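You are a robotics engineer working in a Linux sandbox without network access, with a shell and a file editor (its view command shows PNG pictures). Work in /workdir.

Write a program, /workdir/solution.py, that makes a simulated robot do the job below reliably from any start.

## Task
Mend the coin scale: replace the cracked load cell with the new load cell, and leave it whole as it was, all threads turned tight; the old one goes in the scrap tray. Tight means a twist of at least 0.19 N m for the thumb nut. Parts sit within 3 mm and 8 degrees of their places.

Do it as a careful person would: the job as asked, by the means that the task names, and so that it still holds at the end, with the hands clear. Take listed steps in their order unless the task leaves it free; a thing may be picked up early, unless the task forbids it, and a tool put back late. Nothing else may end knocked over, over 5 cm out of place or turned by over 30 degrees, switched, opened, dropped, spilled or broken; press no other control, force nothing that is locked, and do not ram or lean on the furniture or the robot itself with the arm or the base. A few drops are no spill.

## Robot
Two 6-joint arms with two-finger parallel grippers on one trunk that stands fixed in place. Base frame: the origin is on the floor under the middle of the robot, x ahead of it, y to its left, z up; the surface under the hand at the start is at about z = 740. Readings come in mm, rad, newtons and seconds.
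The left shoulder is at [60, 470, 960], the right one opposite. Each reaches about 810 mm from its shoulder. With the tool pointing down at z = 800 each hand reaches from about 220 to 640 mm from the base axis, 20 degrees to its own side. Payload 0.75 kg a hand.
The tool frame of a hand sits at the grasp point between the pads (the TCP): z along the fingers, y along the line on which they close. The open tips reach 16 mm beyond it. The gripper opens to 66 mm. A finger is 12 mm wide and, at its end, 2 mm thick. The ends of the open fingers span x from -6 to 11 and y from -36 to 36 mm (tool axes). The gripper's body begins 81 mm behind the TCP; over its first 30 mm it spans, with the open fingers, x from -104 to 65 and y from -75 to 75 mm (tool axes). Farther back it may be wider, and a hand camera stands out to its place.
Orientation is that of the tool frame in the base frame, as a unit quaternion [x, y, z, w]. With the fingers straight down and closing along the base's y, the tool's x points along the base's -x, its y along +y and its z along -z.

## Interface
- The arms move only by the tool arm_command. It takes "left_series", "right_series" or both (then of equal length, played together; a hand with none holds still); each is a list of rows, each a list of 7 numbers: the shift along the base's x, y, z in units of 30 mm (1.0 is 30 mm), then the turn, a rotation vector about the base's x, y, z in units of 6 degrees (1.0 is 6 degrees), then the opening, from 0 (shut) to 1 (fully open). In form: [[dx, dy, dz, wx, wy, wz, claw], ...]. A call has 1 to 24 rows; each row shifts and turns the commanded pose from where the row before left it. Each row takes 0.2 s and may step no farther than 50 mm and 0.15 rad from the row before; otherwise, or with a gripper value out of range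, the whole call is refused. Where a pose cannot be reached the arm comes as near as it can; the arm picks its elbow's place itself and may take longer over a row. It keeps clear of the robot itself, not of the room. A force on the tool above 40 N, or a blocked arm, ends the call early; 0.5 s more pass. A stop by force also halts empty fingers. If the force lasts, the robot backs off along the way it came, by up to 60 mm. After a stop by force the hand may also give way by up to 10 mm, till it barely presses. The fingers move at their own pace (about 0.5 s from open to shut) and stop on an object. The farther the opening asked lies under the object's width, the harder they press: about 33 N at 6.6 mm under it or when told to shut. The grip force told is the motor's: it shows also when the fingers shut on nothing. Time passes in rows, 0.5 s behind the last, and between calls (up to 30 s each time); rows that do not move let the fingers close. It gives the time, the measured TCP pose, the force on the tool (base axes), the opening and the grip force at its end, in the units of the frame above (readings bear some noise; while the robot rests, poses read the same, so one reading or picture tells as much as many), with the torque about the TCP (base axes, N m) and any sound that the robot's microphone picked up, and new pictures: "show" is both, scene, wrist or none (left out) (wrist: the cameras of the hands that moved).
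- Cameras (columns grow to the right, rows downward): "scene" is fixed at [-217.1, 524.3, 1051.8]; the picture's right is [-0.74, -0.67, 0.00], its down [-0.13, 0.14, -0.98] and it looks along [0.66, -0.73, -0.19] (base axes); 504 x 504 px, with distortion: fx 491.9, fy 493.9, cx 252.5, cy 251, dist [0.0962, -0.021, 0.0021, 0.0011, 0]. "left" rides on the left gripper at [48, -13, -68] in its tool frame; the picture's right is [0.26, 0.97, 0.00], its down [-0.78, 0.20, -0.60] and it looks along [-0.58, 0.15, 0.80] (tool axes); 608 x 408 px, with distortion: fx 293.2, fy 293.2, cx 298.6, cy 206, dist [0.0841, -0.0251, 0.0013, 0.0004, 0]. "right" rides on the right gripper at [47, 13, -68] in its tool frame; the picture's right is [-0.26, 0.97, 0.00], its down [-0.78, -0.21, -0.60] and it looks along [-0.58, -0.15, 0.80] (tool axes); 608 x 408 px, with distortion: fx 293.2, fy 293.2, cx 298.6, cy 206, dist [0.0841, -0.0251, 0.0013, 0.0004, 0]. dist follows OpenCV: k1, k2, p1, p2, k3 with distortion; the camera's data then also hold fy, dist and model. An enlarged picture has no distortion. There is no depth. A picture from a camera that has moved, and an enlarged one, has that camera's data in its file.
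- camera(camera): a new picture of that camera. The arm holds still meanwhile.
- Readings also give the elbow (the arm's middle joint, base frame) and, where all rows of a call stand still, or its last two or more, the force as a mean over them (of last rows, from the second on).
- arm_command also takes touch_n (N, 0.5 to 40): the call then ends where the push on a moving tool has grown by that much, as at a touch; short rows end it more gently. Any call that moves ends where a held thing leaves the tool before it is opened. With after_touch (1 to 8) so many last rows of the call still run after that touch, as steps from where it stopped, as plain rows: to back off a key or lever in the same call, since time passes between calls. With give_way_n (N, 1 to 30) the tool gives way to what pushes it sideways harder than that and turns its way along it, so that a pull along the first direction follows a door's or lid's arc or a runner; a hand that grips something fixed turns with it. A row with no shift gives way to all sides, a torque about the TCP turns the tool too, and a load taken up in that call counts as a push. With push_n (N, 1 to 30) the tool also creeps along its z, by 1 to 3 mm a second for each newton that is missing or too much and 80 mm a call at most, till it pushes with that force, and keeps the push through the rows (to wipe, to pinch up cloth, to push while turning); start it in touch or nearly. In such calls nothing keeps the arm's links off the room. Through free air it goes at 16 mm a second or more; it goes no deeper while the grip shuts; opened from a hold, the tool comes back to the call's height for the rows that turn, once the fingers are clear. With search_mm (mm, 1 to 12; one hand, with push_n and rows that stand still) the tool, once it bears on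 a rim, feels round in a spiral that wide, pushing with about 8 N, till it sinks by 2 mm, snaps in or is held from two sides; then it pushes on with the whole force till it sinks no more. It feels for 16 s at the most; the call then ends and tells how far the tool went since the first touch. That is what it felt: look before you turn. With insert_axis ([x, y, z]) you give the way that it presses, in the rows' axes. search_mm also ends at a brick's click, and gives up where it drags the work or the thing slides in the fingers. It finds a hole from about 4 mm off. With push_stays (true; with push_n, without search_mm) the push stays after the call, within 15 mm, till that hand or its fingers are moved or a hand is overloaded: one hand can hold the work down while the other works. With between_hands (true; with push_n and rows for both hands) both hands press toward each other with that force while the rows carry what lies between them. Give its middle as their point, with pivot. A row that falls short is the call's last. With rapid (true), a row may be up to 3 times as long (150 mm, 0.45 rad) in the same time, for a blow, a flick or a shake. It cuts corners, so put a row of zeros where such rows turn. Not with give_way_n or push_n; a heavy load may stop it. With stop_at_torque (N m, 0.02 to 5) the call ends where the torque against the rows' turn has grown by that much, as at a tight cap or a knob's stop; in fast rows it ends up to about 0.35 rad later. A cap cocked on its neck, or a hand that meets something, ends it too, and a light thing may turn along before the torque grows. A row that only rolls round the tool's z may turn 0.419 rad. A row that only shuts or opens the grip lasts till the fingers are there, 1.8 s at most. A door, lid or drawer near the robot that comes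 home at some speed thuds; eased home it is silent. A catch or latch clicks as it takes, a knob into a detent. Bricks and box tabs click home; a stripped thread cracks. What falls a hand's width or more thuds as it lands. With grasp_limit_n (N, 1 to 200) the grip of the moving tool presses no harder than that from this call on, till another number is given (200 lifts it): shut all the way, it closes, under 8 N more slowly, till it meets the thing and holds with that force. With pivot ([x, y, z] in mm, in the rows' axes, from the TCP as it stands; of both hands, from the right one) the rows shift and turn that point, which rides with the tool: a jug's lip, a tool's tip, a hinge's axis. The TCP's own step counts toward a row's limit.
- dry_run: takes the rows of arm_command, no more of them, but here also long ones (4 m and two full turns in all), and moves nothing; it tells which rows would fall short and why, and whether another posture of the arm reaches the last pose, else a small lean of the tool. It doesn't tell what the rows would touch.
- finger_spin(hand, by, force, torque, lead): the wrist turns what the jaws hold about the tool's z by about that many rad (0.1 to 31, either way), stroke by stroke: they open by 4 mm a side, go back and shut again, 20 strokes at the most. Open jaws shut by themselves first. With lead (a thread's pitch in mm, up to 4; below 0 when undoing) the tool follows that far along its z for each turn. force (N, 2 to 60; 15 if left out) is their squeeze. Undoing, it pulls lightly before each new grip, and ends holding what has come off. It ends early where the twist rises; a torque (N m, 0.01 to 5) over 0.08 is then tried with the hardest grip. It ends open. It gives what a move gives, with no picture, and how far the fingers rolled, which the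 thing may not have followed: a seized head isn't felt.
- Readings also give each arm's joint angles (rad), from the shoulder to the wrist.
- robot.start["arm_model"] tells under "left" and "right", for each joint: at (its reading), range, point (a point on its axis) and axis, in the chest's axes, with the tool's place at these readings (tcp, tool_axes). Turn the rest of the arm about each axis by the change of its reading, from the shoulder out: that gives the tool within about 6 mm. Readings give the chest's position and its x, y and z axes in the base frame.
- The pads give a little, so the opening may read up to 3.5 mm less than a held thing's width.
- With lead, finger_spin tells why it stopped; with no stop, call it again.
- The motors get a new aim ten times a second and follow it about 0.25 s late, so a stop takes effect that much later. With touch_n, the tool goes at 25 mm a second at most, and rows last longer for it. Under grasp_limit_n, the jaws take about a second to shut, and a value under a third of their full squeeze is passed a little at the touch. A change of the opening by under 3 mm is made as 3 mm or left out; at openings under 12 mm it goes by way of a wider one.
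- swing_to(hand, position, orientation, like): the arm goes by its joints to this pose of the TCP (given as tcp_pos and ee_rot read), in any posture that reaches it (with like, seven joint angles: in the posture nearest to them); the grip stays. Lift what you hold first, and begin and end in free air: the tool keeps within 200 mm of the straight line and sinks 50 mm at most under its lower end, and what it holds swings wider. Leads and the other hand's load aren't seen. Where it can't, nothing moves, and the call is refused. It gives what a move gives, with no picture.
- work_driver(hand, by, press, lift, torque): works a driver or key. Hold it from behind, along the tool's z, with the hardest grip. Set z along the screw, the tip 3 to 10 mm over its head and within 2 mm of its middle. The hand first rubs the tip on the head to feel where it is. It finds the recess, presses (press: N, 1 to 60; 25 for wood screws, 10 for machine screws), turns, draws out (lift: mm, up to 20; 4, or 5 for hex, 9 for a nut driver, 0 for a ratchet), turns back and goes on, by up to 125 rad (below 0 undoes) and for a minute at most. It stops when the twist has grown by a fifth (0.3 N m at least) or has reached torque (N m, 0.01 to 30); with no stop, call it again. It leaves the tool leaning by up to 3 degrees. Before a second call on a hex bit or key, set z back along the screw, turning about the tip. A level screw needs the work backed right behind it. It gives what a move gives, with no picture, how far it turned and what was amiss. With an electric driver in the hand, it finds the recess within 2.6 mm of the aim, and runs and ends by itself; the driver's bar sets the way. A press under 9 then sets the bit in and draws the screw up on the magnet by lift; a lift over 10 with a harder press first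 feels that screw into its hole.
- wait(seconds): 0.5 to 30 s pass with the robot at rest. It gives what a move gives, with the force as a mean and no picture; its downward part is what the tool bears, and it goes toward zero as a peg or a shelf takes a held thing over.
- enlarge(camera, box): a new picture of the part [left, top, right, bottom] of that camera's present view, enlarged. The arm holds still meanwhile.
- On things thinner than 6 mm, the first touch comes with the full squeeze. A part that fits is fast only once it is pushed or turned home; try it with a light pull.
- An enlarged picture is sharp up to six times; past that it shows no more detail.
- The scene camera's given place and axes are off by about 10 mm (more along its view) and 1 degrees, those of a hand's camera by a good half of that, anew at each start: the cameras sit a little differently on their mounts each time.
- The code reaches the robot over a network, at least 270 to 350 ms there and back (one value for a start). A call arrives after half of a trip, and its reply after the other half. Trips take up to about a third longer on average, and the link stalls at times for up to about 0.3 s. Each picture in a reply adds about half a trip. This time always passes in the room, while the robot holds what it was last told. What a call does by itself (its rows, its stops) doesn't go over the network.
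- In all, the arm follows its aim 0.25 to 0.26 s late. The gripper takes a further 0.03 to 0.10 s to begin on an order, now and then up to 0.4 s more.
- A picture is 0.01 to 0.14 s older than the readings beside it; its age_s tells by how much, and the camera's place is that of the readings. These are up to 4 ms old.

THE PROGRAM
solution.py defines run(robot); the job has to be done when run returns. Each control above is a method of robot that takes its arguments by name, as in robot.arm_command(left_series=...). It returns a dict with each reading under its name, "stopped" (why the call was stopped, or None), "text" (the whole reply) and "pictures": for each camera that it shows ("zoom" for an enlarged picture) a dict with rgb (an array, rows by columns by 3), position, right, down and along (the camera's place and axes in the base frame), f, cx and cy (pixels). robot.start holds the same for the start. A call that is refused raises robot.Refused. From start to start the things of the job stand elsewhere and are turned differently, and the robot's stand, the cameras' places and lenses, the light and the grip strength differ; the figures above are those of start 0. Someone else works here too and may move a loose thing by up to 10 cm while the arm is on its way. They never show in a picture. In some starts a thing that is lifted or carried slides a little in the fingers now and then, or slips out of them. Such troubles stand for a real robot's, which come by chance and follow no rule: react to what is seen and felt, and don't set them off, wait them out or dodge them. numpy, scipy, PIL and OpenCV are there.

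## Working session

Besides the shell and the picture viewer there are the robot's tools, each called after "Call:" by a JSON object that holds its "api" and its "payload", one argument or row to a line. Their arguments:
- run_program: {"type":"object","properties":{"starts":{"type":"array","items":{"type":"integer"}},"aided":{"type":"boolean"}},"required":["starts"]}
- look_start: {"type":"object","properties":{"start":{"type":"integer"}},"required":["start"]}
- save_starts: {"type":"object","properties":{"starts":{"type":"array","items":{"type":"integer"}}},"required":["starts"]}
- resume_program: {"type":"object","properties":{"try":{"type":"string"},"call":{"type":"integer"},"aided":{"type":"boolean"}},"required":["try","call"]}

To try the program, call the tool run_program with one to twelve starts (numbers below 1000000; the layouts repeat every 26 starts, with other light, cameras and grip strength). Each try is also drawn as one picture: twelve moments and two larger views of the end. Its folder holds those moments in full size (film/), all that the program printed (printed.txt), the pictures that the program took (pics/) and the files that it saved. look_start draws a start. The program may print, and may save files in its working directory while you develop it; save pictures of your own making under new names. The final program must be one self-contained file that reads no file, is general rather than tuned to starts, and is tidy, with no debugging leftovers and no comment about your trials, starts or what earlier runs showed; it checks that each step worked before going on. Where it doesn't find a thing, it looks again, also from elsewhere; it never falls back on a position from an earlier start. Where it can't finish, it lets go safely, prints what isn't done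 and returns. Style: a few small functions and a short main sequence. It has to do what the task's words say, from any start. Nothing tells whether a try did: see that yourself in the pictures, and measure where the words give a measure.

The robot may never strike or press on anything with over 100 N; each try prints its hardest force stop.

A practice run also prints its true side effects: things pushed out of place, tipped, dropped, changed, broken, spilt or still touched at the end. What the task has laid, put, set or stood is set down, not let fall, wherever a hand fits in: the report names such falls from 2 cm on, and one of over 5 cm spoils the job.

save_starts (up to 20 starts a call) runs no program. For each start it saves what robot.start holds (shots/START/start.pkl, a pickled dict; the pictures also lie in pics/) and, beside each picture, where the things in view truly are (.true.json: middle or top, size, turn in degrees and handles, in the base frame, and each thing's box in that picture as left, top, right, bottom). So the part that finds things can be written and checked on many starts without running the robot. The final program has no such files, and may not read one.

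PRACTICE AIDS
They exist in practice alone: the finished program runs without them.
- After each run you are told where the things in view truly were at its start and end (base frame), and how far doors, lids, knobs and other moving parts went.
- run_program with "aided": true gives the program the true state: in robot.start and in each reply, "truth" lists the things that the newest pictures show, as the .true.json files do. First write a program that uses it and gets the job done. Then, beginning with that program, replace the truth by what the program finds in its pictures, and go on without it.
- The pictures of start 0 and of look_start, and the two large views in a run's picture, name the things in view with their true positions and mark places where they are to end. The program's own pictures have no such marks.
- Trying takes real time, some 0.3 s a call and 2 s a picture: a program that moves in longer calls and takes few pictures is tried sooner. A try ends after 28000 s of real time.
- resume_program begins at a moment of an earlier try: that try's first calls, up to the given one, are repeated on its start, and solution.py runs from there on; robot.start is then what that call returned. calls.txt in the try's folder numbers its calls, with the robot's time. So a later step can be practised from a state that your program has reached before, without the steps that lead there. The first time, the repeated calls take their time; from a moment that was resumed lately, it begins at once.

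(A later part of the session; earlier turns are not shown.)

```bash
cd /workdir; ls; wc -l src/*.py dev/*.py tools/*; cat src/10*.py src/20*.py
```

```text
dev
exp
old
pics
runs
shots
solution.py
src
start0
tmp
tools
   155 src/10_geometry.py
    43 src/20_models.py
   196 src/30_photo.py
   204 src/40_arm.py
   262 src/50_bench.py
   339 src/60_skills.py
   133 src/70_nuts.py
   109 src/80_main.py
   104 dev/log.py
    12 tools/build.py
   105 tools/dev.py
    95 tools/fake.py
     3 tools/fakes.sh
    12 tools/mk.py
     7 tools/moves.py
    35 tools/plancheck.py
    17 tools/pmodel.py
     8 tools/runlib.py
    12 tools/sheet.py
    24 tools/show.py
     3 tools/sub.py
    12 tools/table.py
     9 tools/tile.py
  1899 total
import copy
from functools import lru_cache
from itertools import product

import cv2
import numpy as np
from scipy.spatial import ConvexHull
from scipy.spatial.transform import Rotation

inv, norm, SAME = np.linalg.inv, np.linalg.norm, np.eye(4)


# ---------------------------------------------------------------- poses (4 x 4; mm, degrees)

def pose(shift=(0, 0, 0), turn=(0, 0, 0)):
    T = np.eye(4)
    T[:3, :3], T[:3, 3] = cv2.Rodrigues(np.radians(np.array(turn, float)))[0], shift
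    return T


def at(x=0, y=0, z=0, yaw=0):
    return pose((x, y, z), (0, 0, yaw))


def turn_of(T):
    return Rotation.from_matrix(T[:3, :3]).as_rotvec(degrees=True)


def six(T):
    return np.r_[T[:3, 3], turn_of(T)]


def gap(A, B):
    """The shift and turn, in the outer axes, that take pose A to pose B."""
    return np.r_[B[:3, 3] - A[:3, 3], turn_of(B @ inv(A))]


def nudged(T, step):
    """The pose T after a shift, and a turn about its own origin, both in the outer axes."""
    return pose(T[:3, 3] + step[:3], step[3:]) @ pose(-T[:3, 3]) @ T


def carry(T, points):
    return np.asarray(points, float) @ T[:3, :3].T + T[:3, 3]


def raised(T, height):
    return at(z=height) @ T


def yaw_of(T):
    return np.degrees(np.arctan2(T[1, 0] - T[0, 1], T[0, 0] + T[1, 1]))


def levelled(T):
    return at(*T[:3, 3], yaw_of(T))


def tilt_of(T):
    return np.degrees(np.arccos(np.clip(T[2, 2], -1, 1)))


# ---------------------------------------------------------------- shapes

def ring(x, y, z, half_x, half_y, radius=0, steps=6):
    """The outline of a level rectangle with round corners."""
    points = []
    for k, (sx, sy) in enumerate([(1, 1), (-1, 1), (-1, -1), (1, -1)]):
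        for a in (k + np.linspace(0, 1, steps + 1 if radius else 1)) * np.pi / 2:
            points.append((x + sx * (half_x - radius) + radius * np.cos(a),
                           y + sy * (half_y - radius) + radius * np.sin(a), z))
    return np.array(points)


def circle(x, y, z, radius):
    return ring(x, y, z, radius, radius, radius, 8 if radius > 6 else 4)


def block(x, y, half_x, half_y, bottom, top, radius=0):
    return np.vstack([ring(x, y, z, half_x, half_y, radius) for z in (bottom, top)])


def slab(x, y, half_x, half_y, bottom, top, radius):
    """A block with all its edges rounded."""
    rings = []
    for a in np.radians([0, 30, 60, 90]):
        out, rise = radius * np.cos(a) + 0.05, radius * (1 - np.sin(a))
        rings += [ring(x, y, z, half_x - radius + out, half_y - radius + out, out, 3)
                  for z in (bottom + rise, top - rise)]
    return np.vstack(rings)


def post(x, y, radius, bottom, top):
    return np.vstack([circle(x, y, z, radius) for z in (bottom, top)])


def pin(x, y, radius, bottom, top):
    """A post with a round tip."""
    return np.vstack([post(x, y, radius, bottom, top - radius), circle(x, y, top - 0.4 * radius, 0.8 * radius),
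                      circle(x, y, top, 0.3 * radius)])


class Shape:
    """Convex solids and outlines drawn on them, as the edge points that a camera can see."""

    def __init__(self, solids, outlines=(), spacing=2.0, above=-np.inf):
        self.corners, self.planes, edges = [np.array(s, float) for s in solids], [], []
        for points in self.corners:
            hull = ConvexHull(points)
            self.planes.append(np.unique(hull.equations.round(5), axis=0))
            for i, j in ((i, j) for i, near in enumerate(hull.neighbors) for j in near if i < j):
                n, m = hull.equations[[i, j], :3]
                if n @ m < 0.9995:
                    a, b = points[np.intersect1d(hull.simplices[i], hull.simplices[j])]
                    edges.append((a, b, n, m, n @ m < 0.8))
        for line, n in outlines:
            edges += [(a, b, n, n, True) for a, b in zip(line, np.roll(line, 1, 0)) if norm(a - b) > 1e-6]
        rows = []
        for a, b, n, m, sharp in edges:
            count = int(np.ceil(norm(b - a) / spacing))
            rows += [np.r_[a + (b - a) * (k + 0.5) / count, (b - a) / count, n, m, sharp] for k in range(count)]
        rows = np.array([row for row in rows if row[2] > above])
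        self.points, self.steps, self.sharp = rows[:, :3], rows[:, 3:6], rows[:, 12] > 0
        self.normals = rows[:, 6:12].reshape(-1, 2, 3)

    def hides(self, eye, points, margin=-0.25):
        """Which points lie behind the solids, grown by margin, as seen from eye."""
        hidden = np.zeros(len(points), bool)
        for planes in self.planes:
            start = planes[:, :3] @ eye + planes[:, 3] - margin
            slope = (points - eye) @ planes[:, :3].T
            cut = -start / np.where(np.abs(slope) < 1e-9, 1e-9, slope)
            enter = np.where(slope < 0, cut, 0).max(1).clip(0)
            hidden |= enter < np.where(slope >= 0, cut, 1).min(1).clip(None, 1)
        return hidden

    def holds(self, points, margin):
        """Whether any of the points lies in the solids, grown by margin."""
        return any(((points @ planes[:, :3].T + planes[:, 3]).max(1) < margin).any() for planes in self.planes)

    def seen_from(self, eye):
        facing = np.einsum('ijk,ik->ij', self.normals, eye - self.points) > 0
        index = np.flatnonzero(np.where(self.sharp, facing.any(1), facing[:, 0] != facing[:, 1]))
        return index[~self.hides(eye, self.points[index])]


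def joined(placed):
    """One shape out of several (shape, pose)."""
    whole = copy.copy(placed[0][0])
    whole.planes = [planes @ inv(T) for shape, T in placed for planes in shape.planes]
    whole.points = np.vstack([carry(T, shape.points) for shape, T in placed])
    whole.steps = np.vstack([shape.steps @ T[:3, :3].T for shape, T in placed])
    whole.normals = np.vstack([shape.normals @ T[:3, :3].T for shape, T in placed])
    whole.sharp = np.concatenate([shape.sharp for shape, _ in placed])
    return whole
# ---------------------------------------------------------------- the things, in their own axes
# The scale's axes start on the board under the middle of its base; y runs toward the clamp.

UP, DOWN = np.array([0, 0, 1.0]), pose(turn=(0, 180, 0))
STUD_X, STUD_Y, STUD_TOP = 28, 72, 68
ON_PINS, ON_CELL, ON_CARRIER, IN_TRAY = at(0, 27, 28), at(0, -52, 22), at(z=11.9), at(z=4)
THREAD, PITCH = 6, 1

BASE = Shape([slab(0, 0, 68, 108.1, 3.3, 15.9, 3.8), slab(0, 71.9, 37.9, 21.9, 14, 28, 1.2),
              slab(-53.2, -33, 12.9, 64.9, 13, 24.6, 1.9), post(0, -25, 5.9, 15.9, 26.4)]
             + [block(s * 72.2, 0, 3.8, 64.5, 0, 4.4) for s in (-1, 1)]
             + [block(0, s * 112.4, 40.7, 3.6, 0, 4.4) for s in (-1, 1)]
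             + [post(s * STUD_X, STUD_Y, 2.9, 28, STUD_TOP) for s in (-1, 1)]
             + [pin(0, STUD_Y + s * 12, 3, 28, 38) for s in (-1, 1)],
             [(ring(-53.2, -0.9, 24.9, 7.6, 24.9, 1.5), UP), (ring(0, STUD_Y, 28, 5.9, 5.9), UP)], above=5)
CELL = Shape([block(0, 0, 10.9, 64.85, 0, 22), block(0, -52, 5, 5, 22, 32.5)],
             [(circle(0, y, 22, 3.6), UP) for y in (33, 57)]
             + [(ring(0, 0, 22, 8, 15), UP), (ring(0, -30, 22, 9, 13), UP)])
LABELS = np.array([(x, y, 22) for x, y in product((-6, 0, 6), range(-41, -17, 3))]
                  + [(x, y, z) for x, y, z in product((-10.9, 10.9), range(-48, -26, 3), (5, 11, 17))])
PLATE = Shape([block(0, 0, 13.85, 38.85, 0.25, 8.7)],
              [(circle(0, y, z, 4), n) for y in (-STUD_X, STUD_X) for z, n in ((8.7, UP), (0.25, -UP))])
NUT = Shape([post(0, 0, 12.9, 4.6, 12.3), post(0, 0, 6.8, 0, 4.6)],
            [(circle(0, 0, 12.3, 3.4), UP), (circle(0, 0, 0, 3.4), -UP)])
CARRIER = Shape([block(0, 0, 15, 29.95, 0, 18.6)], [(ring(0, 0, 0, 5.8, 5.8), -UP)])
SCOOP = Shape([np.vstack([block(0, 0, 28, 51.4, 12.9, 27.2, 10.3), ring(0, 0, 8.9, 26.1, 49.5, 8.4)]),
               block(0, 0, 16.5, 32.4, 0, 8.9)])
TRAY = Shape([block(0, 0, 50, 95, 0, 4)] + [block(s * 48.5, 0, 1.5, 90, 4, 30) for s in (-1, 1)]
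             + [block(0, s * 93.5, 45, 1.5, 4, 30) for s in (-1, 1)], spacing=4)

FINGER = np.array([(-1.9, 0.25, 16.9), (8, 0.25, 16.9), (-1.9, 1.8, 16.9), (8, 1.8, 16.9),
                   (-20.6, 5.25, -36.3), (18.7, 5.25, -36.3), (-20.6, 24.6, -36.3), (18.7, 24.6, -36.3),
                   (-26, 7, -56), (26, 7, -51), (-26, 32, -56), (26, 32, -51)])
PALM = Shape([block(0, 0, 32, 75, -111, -78), block(-65, 0, 40, 35, -140, -81), block(50, 0, 16, 30, -90, -56)],
             spacing=8)
BEHIND = Shape([[(x, y, z) for x, z in ((110, -20), (310, 340), (500, 340), (500, -20)) for y in (-600, 600)]],
               spacing=200)


@lru_cache(maxsize=None)
def fingers(width, corners=len(FINGER)):
    """Both fingers in the tool's axes; the first eight corners are the wedges that the camera sees."""
    return Shape([(FINGER[:corners] + [0, width / 2, 0]) * [1, side, 1] for side in (1, -1)], above=-31)
```

```bash
cd /workdir; cat src/40*.py
```

```text
# ---------------------------------------------------------------- an arm

JOINTS = [0, 1, 3, 4, 5, 6]
# By how much the soft joints yield to weight and to friction (rad; DROOP and DRAG for each mm of lever).
DROOP, DRAG = np.array([0, 5.3, 2.4, 0, 0, 0]) / 1e5, np.array([0, 2.5, 0.9, 0, 0, 0]) / 1e5
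PLAY = np.array([5.2, 0, 3.4, 1.2, 0.3, 4.5]) / 1000
LASTING = np.r_[0.03, 0.015, 0.015, 0.05, 0.05, 0.05, 30, 30, 10, 0.4, 0.4, 5, 1.2, 1.2, 1.2, 0.4, 0.4, 0.4]
PASSING = np.r_[1, 1, 1, 0.25, 0.25, 0.25]
# What a move heeds of a pose, and the joints it uses: a fine one aims the fingertips with shoulder and wrist alone.
WHOLE = np.diag([1, 1, 1, 3, 3, 3.0]), np.ones(6)
FINE = (np.array([[1, 0, 0, 0, -0.35, 0], [0, 1, 0, 0.35, 0, 0], [0, 0, 1, 0, 0, 0], [0, 0, 0, 0, 0, 1]]),
        np.array([0, 1, 0, 1, 1, 1]))


class Trouble(Exception):
    """A step did not work."""


def skew(v):
    return np.array([[0, -v[2], v[1]], [v[2], 0, -v[0]], [-v[1], v[0], 0]])


class Arm:
    """An arm that learns its errors from pictures; its poses are the tool's, in the scale's axes.

    The errors are the joints' offsets, those of the base and the tool, and a rest that fades with travel."""

    def __init__(self, robot, name):
        self.robot, self.name, self.side = robot, name, 1 if name == 'left' else -1
        model = robot.start['arm_model'][name]
        chest = pose(robot.start['chest position'])
        chest[:3, :3] = Rotation.from_matrix(np.transpose(robot.start['chest axes'])).as_matrix()
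        self.zero, self.limits = np.array(model['at'])[JOINTS], np.array(model['range'])[JOINTS]
        self.pivots, axes = carry(chest, model['point'])[JOINTS], np.array(model['axis'])[JOINTS] @ chest[:3, :3].T
        self.axes = axes / norm(axes, axis=1, keepdims=True)
        self.home = chest @ pose(model['tcp'], Rotation.from_matrix(np.transpose(model['tool_axes'])).as_rotvec(True))
        self.base, self.errors, self.doubt = np.eye(4), np.zeros(24), np.diag(np.r_[LASTING, PASSING] ** 2)
        self.q, self.opening, self.unsure = self.zero, 66, 0.7
        self.sag, self.short, self.lag = np.zeros((3, 6))
        self.read(robot.start)
        self.aim, self.mount = self.aim_for(self.q), None

    def forward(self, q):
        """The tool's pose by the motors, and how it changes with each joint."""
        T, axes, pivots = np.eye(4), [], []
        for axis, pivot, angle in zip(self.axes, self.pivots, np.degrees(q - self.zero)):
            axes.append(T[:3, :3] @ axis)
            pivots.append(carry(T, pivot))
            turn = pose(pivot, axis * angle)
            turn[:3, 3] -= turn[:3, :3] @ pivot
            T = T @ turn
        T = T @ self.home
        return T, np.vstack([np.cross(axes, T[:3, 3] - pivots).T, np.degrees(axes).T])

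    def inverse(self, goal, q, mode=WHOLE):
        heed, use = mode
        for _ in range(25):
            T, J = self.forward(q)
            miss, J = heed @ gap(T, goal), heed @ J * use
            if norm(miss) < 0.01:
                break
            step = np.linalg.solve(J.T @ J + 5 * np.eye(6), J.T @ miss)
            q = q + step / max(1, np.abs(step[:5]).max() / 0.4)
            q[2] = max(q[2], 0.1)
        return np.r_[q[:5], (q[5] + np.pi) % (2 * np.pi) - np.pi]

    def placed(self, q, errors=None):
        offsets, base, tool, rest = (self.errors if errors is None else errors).reshape(4, 6)
        return nudged(pose(base[:3], base[3:]) @ self.base @ self.forward(q + offsets)[0] @ pose(tool[:3], tool[3:]), rest)

    def solve(self, goal, seed=None, mode=WHOLE):
        offsets, base, tool, rest = self.errors.reshape(4, 6)
        goal = inv(pose(base[:3], base[3:]) @ self.base) @ nudged(goal, -rest) @ inv(pose(tool[:3], tool[3:]))
        return self.inverse(goal, (self.q if seed is None else seed) + offsets, mode) - offsets

    def strain(self, goal):
        """How near to the end of its reach the arm is at this pose: 0 is easy, inf is beyond it."""
        wrist = carry(inv(self.base), carry(goal, (0, 0, -200)))
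        if norm(wrist - self.pivots[1]) > 640:
            return np.inf
        q = self.solve(goal)
        room = np.minimum(q - self.limits[:, 0], self.limits[:, 1] - q)
        if room[2] < 0.3 or room.min() < 0.12 or q[4] < 0.55 or norm(gap(self.placed(q), goal)) > 0.5:
            return np.inf
        return max(0, 0.75 - room[2]) ** 2 * 20

    @property
    def now(self):
        return self.placed(self.q)

    @property
    def view(self):
        """Takes the scale's axes to the camera's."""
        return self.mount @ inv(self.now)

    def read(self, reply):
        told = pose(reply[self.name + '_tcp_pos'], Rotation.from_quat(reply[self.name + '_ee_rot']).as_rotvec(True))
        q = self.inverse(told, np.array(reply[self.name + '_joint angles'])[JOINTS])
        fade = np.r_[np.ones(18), np.full(6, np.exp(-0.02 - norm(q - self.q) / 0.4))]
        self.errors = self.errors * fade
        self.doubt = self.doubt * np.outer(fade, fade) + np.diag(
            np.r_[LASTING * 0.003, PASSING] ** 2 * (1 - fade[-1] ** 2))
        self.q, self.reply, self.width = q, reply, reply[self.name + '_gripper_width']
        self.force, self.moment = (np.array(reply[self.name + k]) for k in ('_contact_force', '_moment'))

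    def sensitivity(self):
        steps = np.diag(np.r_[LASTING, PASSING] / 100)
        return np.column_stack([gap(self.now, self.placed(self.q, self.errors + s)) / s.sum() for s in steps])

    def learn(self, seen, noise):
        """Take in a sighting of the tool's pose, with its covariance; one that is far off is refused."""
        H, miss = self.sensitivity(), gap(self.now, seen)
        spread = inv(H @ self.doubt @ H.T + noise)
        if miss @ spread @ miss > 50:
            self.doubt[18:, 18:] += np.diag(4 * PASSING ** 2)
            return False
        gain = self.doubt @ H.T @ spread
        self.errors, self.doubt = self.errors + gain @ miss, self.doubt - gain @ H @ self.doubt
        self.doubt = (self.doubt + self.doubt.T) / 2
        return True

    def photo(self):
        return Photo(self.robot.camera(camera=self.name)['pictures'][self.name])

    def aim_for(self, q):
        """What to ask of the soft joints so that they come to rest at q."""
        lever = self.forward(q)[1][2]
        return q + DROOP * lever + self.lag * (PLAY + DRAG * np.abs(lever)) + self.sag + self.short

    def rows_to(self, q):
        aim = self.aim_for(q)
        step = gap(self.forward(self.aim)[0], self.forward(aim)[0])
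        count = int(max(norm(step[:3]) / 48, norm(step[3:]) / 25)) + 1
        self.aim = aim
        return [[*(step[:3] / 30 / count), *(step[3:] / 6 / count), self.opening / 66]] * count

    def follow(self, path, free=True, opening=None, **options):
        """Open or shut the fingers, then run through these joint angles; gives the reason for a stop.

        Each joint is led by its friction; one that is to stand still is eased to where friction holds it best."""
        path, rows = np.array([self.q, *path]), []
        moves = (np.ptp(path, axis=0) > 0.001) & (opening is None)
        self.lag, self.short = self.lag * moves, self.short * moves
        if opening is not None:
            rows += self.rows_to(self.q)
            self.opening = min(opening, 66)
            rows += self.rows_to(self.q)
        aims = [self.aim]
        for step, q in zip(np.diff(path, axis=0), path[1:]):
            self.lag, self.short = np.clip(self.lag + step / 0.002, -1, 1), self.short * np.exp(-np.abs(step) / 0.012)
            rows += self.rows_to(q)
            aims.append(self.aim)
        for part in np.array_split(np.array(rows), (len(rows) + 23) // 24):
            rapid = {'rapid': True} if norm(part[:, 3:6], axis=1).max() > 1.4 else {}
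            reply = self.robot.arm_command(**{self.name + '_series': part.tolist()}, **rapid, **options)
            self.read(reply)
            if reply['stopped']:
                way, aims = (np.linspace([p[0], *p[:-1]], p, 20).reshape(-1, 6) for p in (path, aims))
                self.aim, self.unsure = aims[norm(way - self.q, axis=1).argmin()], 0.7
                return reply['stopped']
        if free:
            self.adapt((self.short + path[-1] - self.q) * (np.abs(self.lag) > 0.5))
        return None

    def adapt(self, missed):
        """Share out what the joints missed by: to the aim, which a stop leaves unsure, to the sag, to this move."""
        self.aim, missed = self.aim - self.unsure * missed, (1 - self.unsure) * missed
        self.sag, self.short = np.clip(self.sag + 0.2 * missed, -0.04, 0.04), np.clip(0.8 * missed, -0.012, 0.012)
        self.unsure *= 0.6

    def line(self, start, goal, pace=30):
        """Joint angles along a straight line, with a soft start and end."""
        first = self.solve(start)
        last = self.solve(goal, first)
        turns = np.abs(last - first) @ [1, 0, 0, 1, 1, 0.4]
        count, path = int(1.4 * max(norm(gap(start, goal)[:3]) / pace, turns / 0.12)) + 1, []
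        for t in (1 - np.cos(np.arange(1, count + 1) / count * np.pi)) / 2:
            q = first + t * (last - first)
            T = self.placed(q)
            T[:3, 3] = start[:3, 3] + t * (goal[:3, 3] - start[:3, 3])
            path.append(self.solve(T, q))
        return path

    def move(self, *goals, pace=30, **options):
        path = [q for a, b in zip((self.now,) + goals, goals) for q in self.line(a, b, pace)]
        return self.follow(path, **options)

    def press(self, goals):
        """Make a fine step to each of these poses, which the held thing may be kept from."""
        return self.follow([self.solve(goal, mode=FINE) for goal in goals], free=False)

    def trim(self, goal, within=1.0, height=2.0):
        """Creep up on a pose in free air, sideways to within that much; tells whether it was there already."""
        for count in range(3):
            miss = FINE[0] @ gap(self.now, goal)
            fits = abs(miss[2]) < height
            if fits and norm(miss * [1, 1, 0, 0.8]) < within:
                return count == 0
            leaning = norm(gap(self.now, goal)[3:5]) > 1.5
            self.follow([self.solve(raised(goal, -miss[2] * fits), mode=WHOLE if leaning else FINE)])
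        return False

    def open(self, width):
        self.follow([], free=False, opening=width)
```

```bash
cd /workdir; cat src/30*.py src/50*.py
```

```text
# ---------------------------------------------------------------- finding a known shape in a picture

FAINT, PAD, WIDE = 0.015, 90, (8, 6, 4, 3, 2, 2, 1.4, 1, 1)
# Tests on the logs of green over red, of green over blue, and of the brightness over the board's.
COLOURS = {'board': lambda a, b, c: np.hypot(a - 0.08, b - 0.27) < 0.11,
           'wood': lambda a, b, c: np.hypot(a + 0.27, b - 0.36) < 0.16,
           'green': lambda a, b, c: (a > 0.25) & (b > 0.08),
           'blue': lambda a, b, c: (a > 0.2) & (b < -0.15) & (c > -0.9),
           'brass': lambda a, b, c: (b > 0.45) & (a < -0.05),
           'red': lambda a, b, c: (a < -0.35) & (b < 0.25),
           'grey': lambda a, b, c: np.hypot(a, b) < 0.2,
           'black': lambda a, b, c: c < -0.35}


class Photo:
    """A picture; poses here are in the camera's axes (right, down, along)."""

    def __init__(self, picture):
        self.rgb = np.asarray(picture['rgb'])
        self.size = np.array(self.rgb.shape[1::-1])
        self.focus = np.array([picture['f'], picture.get('fy', picture['f'])])
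        self.middle = np.array([picture['cx'], picture['cy']])
        self.dist = np.array(picture.get('dist', np.zeros(5)), float)
        self.told = np.eye(4)
        self.told[:3] = np.column_stack([picture[k] for k in ('right', 'down', 'along', 'position')])
        self.told[:3, :3] = Rotation.from_matrix(self.told[:3, :3]).as_matrix()
        self.smooth = cv2.GaussianBlur(self.rgb.astype(np.float32), (0, 0), 0.8)
        level = cv2.GaussianBlur(self.smooth, (0, 0), 6) + 30
        gx, gy = (cv2.Sobel(self.smooth, cv2.CV_32F, *d, scale=1 / 8) / level for d in ((1, 0), (0, 1)))
        self.slopes = np.dstack([(gx * gx).mean(2), (gx * gy).mean(2), (gy * gy).mean(2)])
        red, green, blue = np.moveaxis(np.log(self.smooth + 12), 2, 0)
        self.tint, self.maps = np.dstack([green - red, green - blue, green]), {}
        board = np.hypot(green - red - 0.08, green - blue - 0.27) < 0.16
        self.tint -= np.median(self.tint[board], 0) - [0.08, 0.27, 0] if board.sum() > 5000 else [0, 0, 4.9]

    def colour(self, name):
        return COLOURS[name](*np.moveaxis(self.tint, 2, 0))

    def cover(self, blockers):
        """The pixels that these (shape, pose, margin) cover."""
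        mask = np.zeros(self.rgb.shape[:2], np.uint8)
        for points in (carry(T, corners) for shape, T, _ in blockers for corners in shape.corners):
            if points[:, 2].min() > 2:
                cv2.fillConvexPoly(mask, cv2.convexHull(self.project(points).astype(np.int32)), 1)
        return cv2.dilate(mask, np.ones((9, 9), np.uint8)) > 0

    def project(self, points):
        xy = points[:, :2] / points[:, 2:].clip(1)
        r2 = (xy ** 2).sum(1, keepdims=True).clip(None, 2)
        k1, k2, p1, p2 = self.dist[:4]
        xy = xy * (1 + k1 * r2 + k2 * r2 ** 2 + 2 * (xy @ [p2, p1]).clip(-1, 1)[:, None]) + r2 * [p2, p1]
        return xy * self.focus + self.middle

    def rays(self, pixels):
        K = np.array([[self.focus[0], 0, self.middle[0]], [0, self.focus[1], self.middle[1]], [0, 0, 1]])
        xy = cv2.undistortPoints(np.array(pixels, float).reshape(-1, 1, 2), K, self.dist).reshape(-1, 2)
        return np.c_[xy, np.ones(len(xy))]

    def inside(self, pixels, border=3):
        return ((pixels > border) & (pixels < self.size - 1 - border)).all(-1)

    @staticmethod
    def edginess(slopes, nx, ny):
        """The tone's slope across the direction (nx, ny), less that along it."""
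        xx, xy, yy = np.moveaxis(slopes, -1, 0)
        across = (xx * nx * nx + 2 * xy * nx * ny + yy * ny * ny).clip(0)
        return (np.sqrt(across) - 1.5 * np.sqrt((xx + yy - across).clip(0))).clip(0)

    def profile(self, pixels, normals, offsets):
        grid = (pixels[:, None] + normals[:, None] * offsets[:, None]).astype(np.float32)
        slopes = cv2.remap(self.slopes, grid[..., 0], grid[..., 1], cv2.INTER_CUBIC)
        return self.edginess(slopes, normals[:, :1], normals[:, 1:])

    def edge_maps(self, blur):
        """How near each pixel is to an edge, for twelve directions of the edge."""
        if blur not in self.maps:
            maps = []
            for a in np.arange(12) * np.pi / 12:
                e = self.edginess(self.slopes, np.cos(a), np.sin(a)).astype(np.float32) ** 2
                e = cv2.dilate(e / (e + FAINT ** 2), np.ones((3, 3)))
                maps.append(cv2.GaussianBlur(e, (0, 0), blur) - 0.6 * cv2.GaussianBlur(e, (0, 0), 3 * blur + 2))
            self.maps[blur] = np.pad(np.array(maps), ((0, 0), (PAD, PAD), (PAD, PAD)))
        return self.maps[blur]

    def outline(self, shape, T, blockers=()):
        """The shape's visible edge points, with their pixels, normals and weights."""
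        index = shape.seen_from(inv(T)[:3, 3])
        points = carry(T, shape.points[index])
        pixels = self.project(points)
        keep = self.inside(pixels)
        keep[keep] = ~hidden(points[keep], blockers)
        index, pixels = index[keep], pixels[keep]
        along = 10 * (self.project(carry(T, shape.points[index] + 0.1 * shape.steps[index])) - pixels)
        length = norm(along, axis=1) + 1e-9
        return shape.points[index], pixels, along[:, ::-1] * [1, -1] / length[:, None], (length / 4).clip(None, 1.5)


def scan(photo, shape, T, blockers, reach, blur=2):
    """Slide the shape's outline over the picture; gives the best score and that shift in pixels."""
    _, pixels, normals, weights = photo.outline(shape, T, blockers)
    if len(pixels) < 12:
        return 0, np.zeros(2)
    maps, reach = photo.edge_maps(blur), int(min(reach, PAD - 2)) // 2 * 2
    bins = np.round(np.arctan2(normals[:, 1], normals[:, 0]) * 12 / np.pi).astype(int) % 12
    total = np.zeros((reach + 1, reach + 1), np.float32)
    for (u, v), b, w in zip(np.round(pixels).astype(int) + PAD, bins, weights.astype(np.float32)):
        total += w * maps[b, v - reach:v + reach + 1:2, u - reach:u + reach + 1:2]
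    v, u = np.unravel_index(total.argmax(), total.shape)
    return total.max() / (weights.sum() + 10), np.array([u, v]) * 2.0 - reach


def edge_pull(photo, T, outline, width):
    """Normal equations that draw the outline onto the edges within about width pixels of it."""
    points, pixels, normals, weights = outline
    offsets = np.arange(-np.ceil(2.5 * width + 1), np.ceil(2.5 * width + 1) + 0.1, 0.5)
    e = photo.profile(pixels, normals, offsets)
    before, here, after = e[:, :-2], e[:, 1:-1], e[:, 2:]
    where = offsets[1:-1] + 0.25 * (after - before) / (2 * here - before - after).clip(1e-6)
    likely = ((here > before) & (here >= after)) * here ** 2 / (here ** 2 + FAINT ** 2)
    likely = likely * np.sqrt(here / (here + 4 * FAINT)) * np.exp(-0.5 * (where / width).clip(-9, 9) ** 2)
    total = likely.sum(1)
    miss = (likely * where.clip(-99, 99)).sum(1) / (total + 1e-9)
    w = weights * total / (total + 0.1) / width ** 2
    moves = [T @ pose(d[:3], d[3:]) for d in 0.01 * np.eye(6)]
    J = np.column_stack([((photo.project(carry(M, points)) - pixels) * normals).sum(1) * 100 for M in moves])
    support = (weights * (total / (total + 0.1))).sum()
    return J.T @ (J * w[:, None]), J.T @ (w * miss), support / (weights.sum() + 5)


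def settle(views, T, guess, spread, widths=(4, 3, 2, 2, 1.4, 1.4, 1, 1, 0.8, 0.8)):
    """Fit one pose to views (photo, shape, blockers, to the camera's axes), held near guess by spread (own axes).

    Gives the pose, the share of the outline that found an edge, and the pose's covariance."""
    prior = np.diag(1 / np.square(spread, dtype=float))
    outlines = None
    for k, width in enumerate(widths):
        if k % 3 == 0:
            outlines = [photo.outline(shape, V @ T, blockers) for photo, shape, blockers, V in views]
        H, g, shares = prior.copy(), prior @ six(inv(T) @ guess), [0]
        for (photo, _, _, V), (points, _, normals, weights) in zip(views, outlines):
            if len(points) > 5:
                outline = points, photo.project(carry(V @ T, points)), normals, weights
                h, pull, share = edge_pull(photo, V @ T, outline, width)
                H, g, shares = H + h, g + pull, shares + [share]
        step = np.linalg.solve(H, g)
        T = T @ pose(step[:3], step[3:])
    return T, sum(shares) / len(views), inv(H)


def find(photo, shape, guess, blockers, spread, reach=0):
    """Fit a shape near its guessed pose, also after sliding it by up to reach pixels."""
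    starts = [guess]
    if reach > 4:
        depth = carry(guess, shape.points)[:, 2].mean()
        starts.append(pose(np.r_[scan(photo, shape, guess, blockers, reach)[1] * depth / photo.focus, 0]) @ guess)
    return max((settle([(photo, shape, blockers, SAME)], T, guess, spread) for T in starts), key=lambda fit: fit[1])


def blobs(mask, near, count=6):
    """The middles of the mask's patches, large ones in parts, from the pixel near outward."""
    mask = cv2.morphologyEx(mask.astype(np.uint8), cv2.MORPH_OPEN, np.ones((3, 3), np.uint8))
    pixels, middles = np.argwhere(mask)[:, ::-1], []
    while len(pixels) and len(middles) < count:
        patch = norm(pixels - pixels[norm(pixels - near, axis=1).argmin()], axis=1) < 70
        middles += [pixels[patch].mean(0)] * int(patch.sum() > 30)
        pixels = pixels[~patch]
    return middles


def hidden(points, blockers):
    """Which points, in the camera's axes, lie behind one of the blockers (shape, pose, margin)."""
    behind = points[:, 2] < 20
    for shape, T, margin in blockers:
        behind |= shape.hides(inv(T)[:3, 3], carry(inv(T), points), margin)
    return behind


def hunt(photo, view, shape, anchor, pixels, blockers, spread, rests=(SAME,)):
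    """Fits of a shape whose point anchor shows near one of the pixels, in one of its rests and with any yaw.

    The first of the blockers are the fingers; on the others it may lie."""
    camera, tries, heights = inv(view), [], np.arange(64, -1, -4)
    for pixel, rest in product(pixels, rests):
        ray, point, scores = photo.rays([pixel])[0], carry(rest, anchor), []
        slope = camera[2, :3] @ ray
        if slope > -0.3:
            continue
        floor = (heights * hidden(np.outer((heights - camera[2, 3]) / slope, ray), blockers[1:])).max()
        depth = (floor + point[2] - camera[2, 3]) / slope
        for yaw in range(0, 360, 9):
            T = view @ at(*carry(camera, depth * ray), yaw) @ pose(-point) @ rest
            score, shift = scan(photo, shape, T, blockers[:1], 26, 3)
            scores.append((score, pose(np.r_[shift * depth / photo.focus, 0]) @ T))
        tries += sorted(scores, key=lambda t: -t[0])[:3]
    best = [T for _, T in sorted(tries, key=lambda t: -t[0])[:5 + len(rests)]]
    return sorted((settle([(photo, shape, blockers, SAME)], T, T, spread, WIDE) for T in best), key=lambda fit: -fit[1])
# ---------------------------------------------------------------- what lies on the bench

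# How far a fit may stray from what is expected (mm, degrees): in the tool's axes for a held thing, else level.
HELD, SLID = (2.5, 0.4, 2.5, 0.6, 2, 0.6), (10, 0.5, 10, 1, 15, 1)
ON_STUD, SEATED = (0.4, 0.4, 4, 0.5, 0.5, 0.1), (0.8, 0.8, 1.5, 0.7, 0.5, 1.2)
# The turns after which a thing rests on the board.
UPRIGHT, TOPPLED, ON_END = [(0, 0, 0)], [(0, 180, 0), (0, 90, 0), (0, -90, 0)], [(90, 0, 0), (-90, 0, 0)]
HALF_TURN = [(0, 0, 0), (0, 0, 180)]


class Thing:
    """A loose thing, long along its y; its pose is in the scale's axes, or in the tool's while an arm holds it.

    Its mark has its colour, and it looks the same after the turns in twins. It is gripped at one of its
    holds (cost, yaw, y) with the fingertips at the height low, and slides by depth onto its seat."""

    def __init__(self, name, shape, size, colour, mark, twins, holds=(), low=0, depth=0, seat=SAME, seated=True):
        self.name, self.shape, self.size, self.colour, self.mark = name, shape, np.array(size), colour, mark
        self.holds, self.low, self.depth, self.width, self.holder = holds, low, depth, size[0], None
        self.seat, self.pose, self.seated, self.lost = seat, seat if seated else SAME, seated, not seated
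        self.middle = at(z=size[2] / 2)
        self.twins = [self.middle @ pose(turn=turn) @ inv(self.middle) for turn in twins]

    def lose(self, why):
        self.pose = self.holder.now @ self.pose if self.holder else self.pose
        self.holder, self.seated, self.lost = None, False, True
        raise Trouble(f'the {self.name} {why}')

    def across(self, grip):
        return self.size[np.abs(grip[:3, 1]).argmax()]

    def resting(self, turns):
        """Its poses on the board after these turns."""
        return [at(z=np.abs(T[2, :3]) @ self.size / 2) @ T @ inv(self.middle) for T in (pose(turn=t) for t in turns)]

    def face(self, direction):
        """The normal of its face that is nearest to a direction, both in its own axes."""
        normal = direction * (np.abs(direction) == np.abs(direction).max())
        normal = direction * [1, 1, 0] if self.shape is NUT and not normal[2] else normal
        return normal / norm(normal)

    def slant(self, axis):
        """The turn, in the outer axes, that would set one of its faces square to that axis."""
        turn = np.cross(self.pose[:3, :3] @ self.face(self.pose[axis, :3]), SAME[axis, :3])
        return np.degrees(turn) / np.sinc(norm(turn) / np.pi)

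    def squared(self):
        """Its pose in the hand, put right so that it lies flat against both pads."""
        T = self.pose @ self.middle
        return nudged(T, np.r_[0, -T[1, 3], 0, self.slant(1)]) @ inv(self.middle)

    def looks_right(self, photo, T, blockers):
        """Whether its mark has its colour in the picture, as far as it shows and has no glare."""
        facing = ~self.shape.hides(inv(T)[:3, 3], self.mark)
        points = carry(T, self.mark[facing] if facing.sum() > 4 else self.mark)
        pixels = photo.project(points)
        u, v = pixels[photo.inside(pixels) & ~hidden(points, blockers)].round().astype(int).T
        return len(u) < 4 or (photo.colour(self.colour)[v, u] | (photo.rgb[v, u, 1] > 235)).mean() > 0.35


def upright(x, y, z, yaw=0, lean=0):
    """A tool pose whose camera looks along yaw, with the fingers leaning that way."""
    return at(x, y, z, yaw) @ pose(turn=(0, -lean, 0)) @ DOWN


class Bench:
    CELLS = np.stack(np.meshgrid(np.arange(-188, 100, 4.0), np.arange(-368, 370, 4.0), [0], indexing='ij'), -1)[:, :, 0]

    def __init__(self, robot):
        self.arms = [Arm(robot, 'left'), Arm(robot, 'right')]
        self.free = np.zeros(self.CELLS.shape[:2], bool)
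        cell = LABELS, UPRIGHT, [(0, -90, 22), (0.4, 90, 22), (0.7, -90, 8), (1.1, 90, 8)], 5, 10, ON_PINS
        self.old = Thing('cracked load cell', CELL, (22, 130, 22), 'red', *cell)
        self.new = Thing('new load cell', CELL, (22, 130, 22), 'green', *cell, False)
        self.plate = Thing('clamp plate', PLATE, (28, 78, 9), 'blue', ring(0, 0, 9, 10, 12, 8),
                           HALF_TURN + [(180, 0, 0), (0, 180, 0)], [(0, 90, 0), (0, -90, 0)], 2.5, 18, at(0, STUD_Y, 50, 90))
        self.nuts = [Thing('thumb nut', NUT, (26, 26, 12.3), 'brass', circle(0, 0, 12.4, 9), UPRIGHT,
                           [(0, a, 0) for a in range(0, 360, 30)], 3.5, 3, at(x, STUD_Y, 58.8)) for x in (-STUD_X, STUD_X)]
        self.carrier = Thing('scoop carrier', CARRIER, (30, 60, 18.6), 'black', ring(0, 0, 19, 10, 24, 9), HALF_TURN,
                             [(0, 90, 0), (0, -90, 0)], 5, 11, ON_PINS @ ON_CELL)
        self.scoop = Thing('coin scoop', SCOOP, (56, 103, 27.2), 'grey', ring(0, 0, 24, 14, 30, 12), HALF_TURN,
                           [(0, 90, -20), (0, -90, 20)], 13, 8, self.carrier.seat @ ON_CARRIER)
        self.tray = Thing('scrap tray', TRAY, (100, 190, 30), 'red', ring(0, 0, 28, 36, 80, 30), HALF_TURN, seated=False)
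        self.things = [self.old, self.new, self.plate, *self.nuts, self.carrier, self.scoop, self.tray]

    def cells(self, points):
        return ((points[:, :2] - self.CELLS[0, 0, :2]) / 4).round().astype(np.int32)

    def lying(self, but=()):
        return [t for t in self.things if not t.lost and not t.holder and t not in but]

    def load(self, arm):
        return [t for t in self.things if t.holder is arm]

    def blockers(self, arm, but=(), base=True):
        """What may hide things from this arm's camera, the fingers first."""
        view = arm.view
        return ([(fingers(round(arm.width)), arm.mount, 1.0)] + [(BASE, view, -1)] * base
                + [(t.shape, arm.mount @ t.pose, 1.5) for t in self.load(arm) if t not in but]
                + [(t.shape, view @ t.pose, 0.3) for t in self.lying(but)])

    def scale(self):
        return joined([(BASE, SAME)] + [(t.shape, t.pose) for t in self.things if t.seated])

    def sight_scale(self, arm, photo, start=None):
        """Correct the arm's errors by the scale as the picture shows it."""
        lever, H = np.eye(6), arm.sensitivity()
        lever[:3, 3:] = -np.radians(skew(arm.now[:3, 3]))
        doubt = np.sqrt(np.diag(inv(lever) @ H @ arm.doubt @ H.T @ inv(lever).T))
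        T, share, cover = find(photo, self.scale(), arm.view if start is None else start,
                               self.blockers(arm, [t for t in self.things if t.seated], False),
                               3 * doubt + [2, 2, 2, 0.5, 0.5, 0.5], 8 + 6 * norm(doubt[:3]))
        noise = 9 * lever @ cover @ lever.T + np.diag(np.square([0.1, 0.1, 0.1, 0.05, 0.05, 0.05]))
        return share > 0.5 and arm.learn(inv(T) @ arm.mount, noise)

    def jolt(self, by):
        """Allow for the board having been pushed by about that much."""
        for arm in self.arms:
            arm.doubt[[6, 7, 11], [6, 7, 11]] += np.square([by, by, by / 4])

    def chart(self, arm, photo):
        """Note which of the board's cells the picture shows bare."""
        points = carry(arm.view, self.CELLS.reshape(-1, 3))
        pixels = photo.project(points)
        index = np.flatnonzero(photo.inside(pixels) & (points[:, 2] > 0.4 * norm(points, axis=1)) & (points[:, 2] < 400))
        u, v = pixels[index].round().astype(int).T
        shown = ~photo.cover(self.blockers(arm))[v, u]
        self.free.flat[index[shown]] = photo.colour('board')[v, u][shown]

    def look(self, arm):
        photo = arm.photo()
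        self.sight_scale(arm, photo)
        self.chart(arm, photo)
        return photo

    def spot(self, arm, photo, thing, guess, spread, reach=0):
        """Fit a thing near its guessed pose; tells whether it is there."""
        view, frame = (arm.mount, SAME) if thing.holder else (arm.view, levelled(guess @ thing.middle))
        own, blockers = inv(frame) @ guess, self.blockers(arm, [thing])
        T, share, _ = find(photo, joined([(thing.shape, own)]), view @ frame, blockers, spread, reach)
        if share < 0.5 or not thing.looks_right(photo, T @ own, blockers):
            return False
        thing.pose = inv(view) @ T @ own
        return True

    def spot_lying(self, arm, photo, thing):
        """Fit a thing where it was last known to lie, level unless it leans; one that is not there is lost."""
        frame = levelled(thing.pose @ thing.middle)
        slant = thing.slant(2) @ frame[:3, :3]
        leans = np.abs(slant) > 2.5
        guess = frame @ pose(turn=slant * ~leans) @ inv(frame) @ thing.pose
        if not self.spot(arm, photo, thing, guess, np.r_[8, 8, 2, 0.6 + 2.4 * leans[:2], 8], 30):
            thing.lose('is not where it was')

    def sight(self, arm):
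        """A new picture, with what it takes to search it later."""
        return self.look(arm), self.blockers(arm), arm.view


def evidence(thing, P, sight):
    """How much a picture speaks for a thing being at the pose P: edges found count for it, missing ones against."""
    photo, blockers, view = sight
    T, share, _ = settle([(photo, thing.shape, blockers, SAME)], view @ P, view @ P, [0.7] * 6, (3, 2, 1.4, 1, 1))
    length = photo.outline(thing.shape, T, blockers)[3].sum() / photo.outline(thing.shape, T)[3].sum().clip(1)
    return (min(share, 1 if thing.looks_right(photo, T, blockers) else 0.3) - 0.45) * length


def discover(thing, sights, turns):
    """Search the pictures for a lost thing, resting after one of the turns; tells whether they agree on a pose."""
    views, poses = [(photo, thing.shape, blockers, view) for photo, blockers, view in sights], []
    rests = thing.resting(turns)
    for photo, blockers, view in sights:
        others = [b for b in blockers if b[0] is not BASE and (b[0] is not TRAY or thing.colour == 'red')]
        pixels = blobs(photo.colour(thing.colour) & ~photo.cover(others), photo.project(carry(view @ thing.pose, [(0, 0, 0)])))
        spread = (20, 20, 5, 3, 1, 15) if len(rests) == 1 else [12] * 6
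        fits = hunt(photo, view, thing.shape, thing.mark.mean(0), pixels, blockers, spread, rests)
        poses += [inv(view) @ T for T, share, _ in fits if share > 0.5 and thing.looks_right(photo, T, blockers)][:8]
    poses = [settle(views, P, P, spread, WIDE[1:-2])[0] for P in poses]
    merits = [sum(evidence(thing, P, sight) for sight in sights) for P in poses]
    if max(merits, default=0) < 0.2:
        return False
    P = poses[np.argmax(merits)]
    if thing.shape is NUT:
        P = P @ at(yaw=np.degrees(np.arctan2(-P[2, 0], P[2, 1])))
    thing.pose = min((P @ twin for twin in thing.twins), key=lambda T: tilt_of(T) + norm(gap(thing.pose, T)[3:]) / 4)
    return True


# ---------------------------------------------------------------- getting to know the bench

def rest(arm):
    """Take the hand up and out of the other one's way."""
    goal = arm.base @ upright(270, 450 * arm.side, 970, -30 * arm.side)
    if norm(gap(arm.now, goal)[:3]) > 60:
        arm.move(raised(arm.now, max(0, 130 - arm.now[2, 3])), goal, pace=40)


def calibrate_camera(arm):
    """Find the camera's true place on the hand from the fingers in its pictures."""
    views = []
    for width in (15, 40, 66):
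        arm.open(width)
        photo = arm.photo()
        views.append((photo, fingers(arm.width, 8), (), SAME))
    told, fits = inv(photo.told) @ arm.forward(arm.q)[0], []
    for depth in range(-24, 25, 6):
        T = at(z=depth) @ told
        shift = scan(*views[-1][:2], T, (), 60, 3)[1]
        T = pose(np.r_[shift * (97 + depth) / photo.focus, 0]) @ T
        fits.append(settle(views, T, told, (6, 6, 6, 0.5, 0.5, 0.5), WIDE))
    T, share, _ = max(fits, key=lambda fit: fit[1])
    if share > 0.5:
        arm.mount = T
    return share > 0.5


def find_scale(bench, arm):
    """Look for the scale by its blue plate, and move the arm's axes to it."""
    photo = arm.photo()
    blockers = [(fingers(66), arm.mount, 1.0)]
    pixels = blobs(photo.colour('blue') & ~photo.cover(blockers), photo.middle, 10)
    for T, share, _ in hunt(photo, arm.view, bench.scale(), np.array([0, STUD_Y, 57]), pixels, blockers,
                            (30, 30, 30, 6, 6, 10))[:1]:
        if share > 0.6:
            found = inv(arm.view) @ T
            arm.base = inv(at(*found[:2, 3], 0, yaw_of(found))) @ arm.base
            return bench.sight_scale(arm, photo, T)
    return False


def get_bearings(bench, arm):
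    calibrated = False
    for x, y, yaw in ((370, 120, -40), (390, 20, 0), (370, 200, -10), (400, 40, -70), (300, 100, -20)):
        arm.move(arm.base @ upright(x, y * arm.side, 970, yaw * arm.side, 5))
        calibrated = calibrated or calibrate_camera(arm)
        if calibrated and find_scale(bench, arm):
            return
    raise Trouble(f'the {arm.name} camera did not find the scale')


def viewpoints(arm):
    """Poses from which this arm's camera sees its side of the board."""
    poses = [upright(x, y * arm.side, z, yaw * arm.side, lean) for x, y, z, yaw, lean in (
        (-120, 20, 190, 0, -10), (-60, 90, 150, -60, 10), (10, 200, 180, -100, -10), (-30, 230, 220, -30, -10),
        (-140, 220, 230, 0, -10))]
    return [T for T in poses if arm.strain(T) < np.inf]


def survey(bench):
    """Let each arm learn its errors, chart the board, and look out for the new cell and the tray."""
    for arm in bench.arms:
        arm.base = at(z=-749)
        rest(arm)
    for arm in bench.arms[::-1]:
        get_bearings(bench, arm)
        sights = []
        for T in viewpoints(arm):
            arm.move(T)
            sights.append(bench.sight(arm))
        rest(arm)
        for thing in (bench.new, bench.tray):
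            thing.lost = thing.lost and not discover(thing, sights, UPRIGHT)
```

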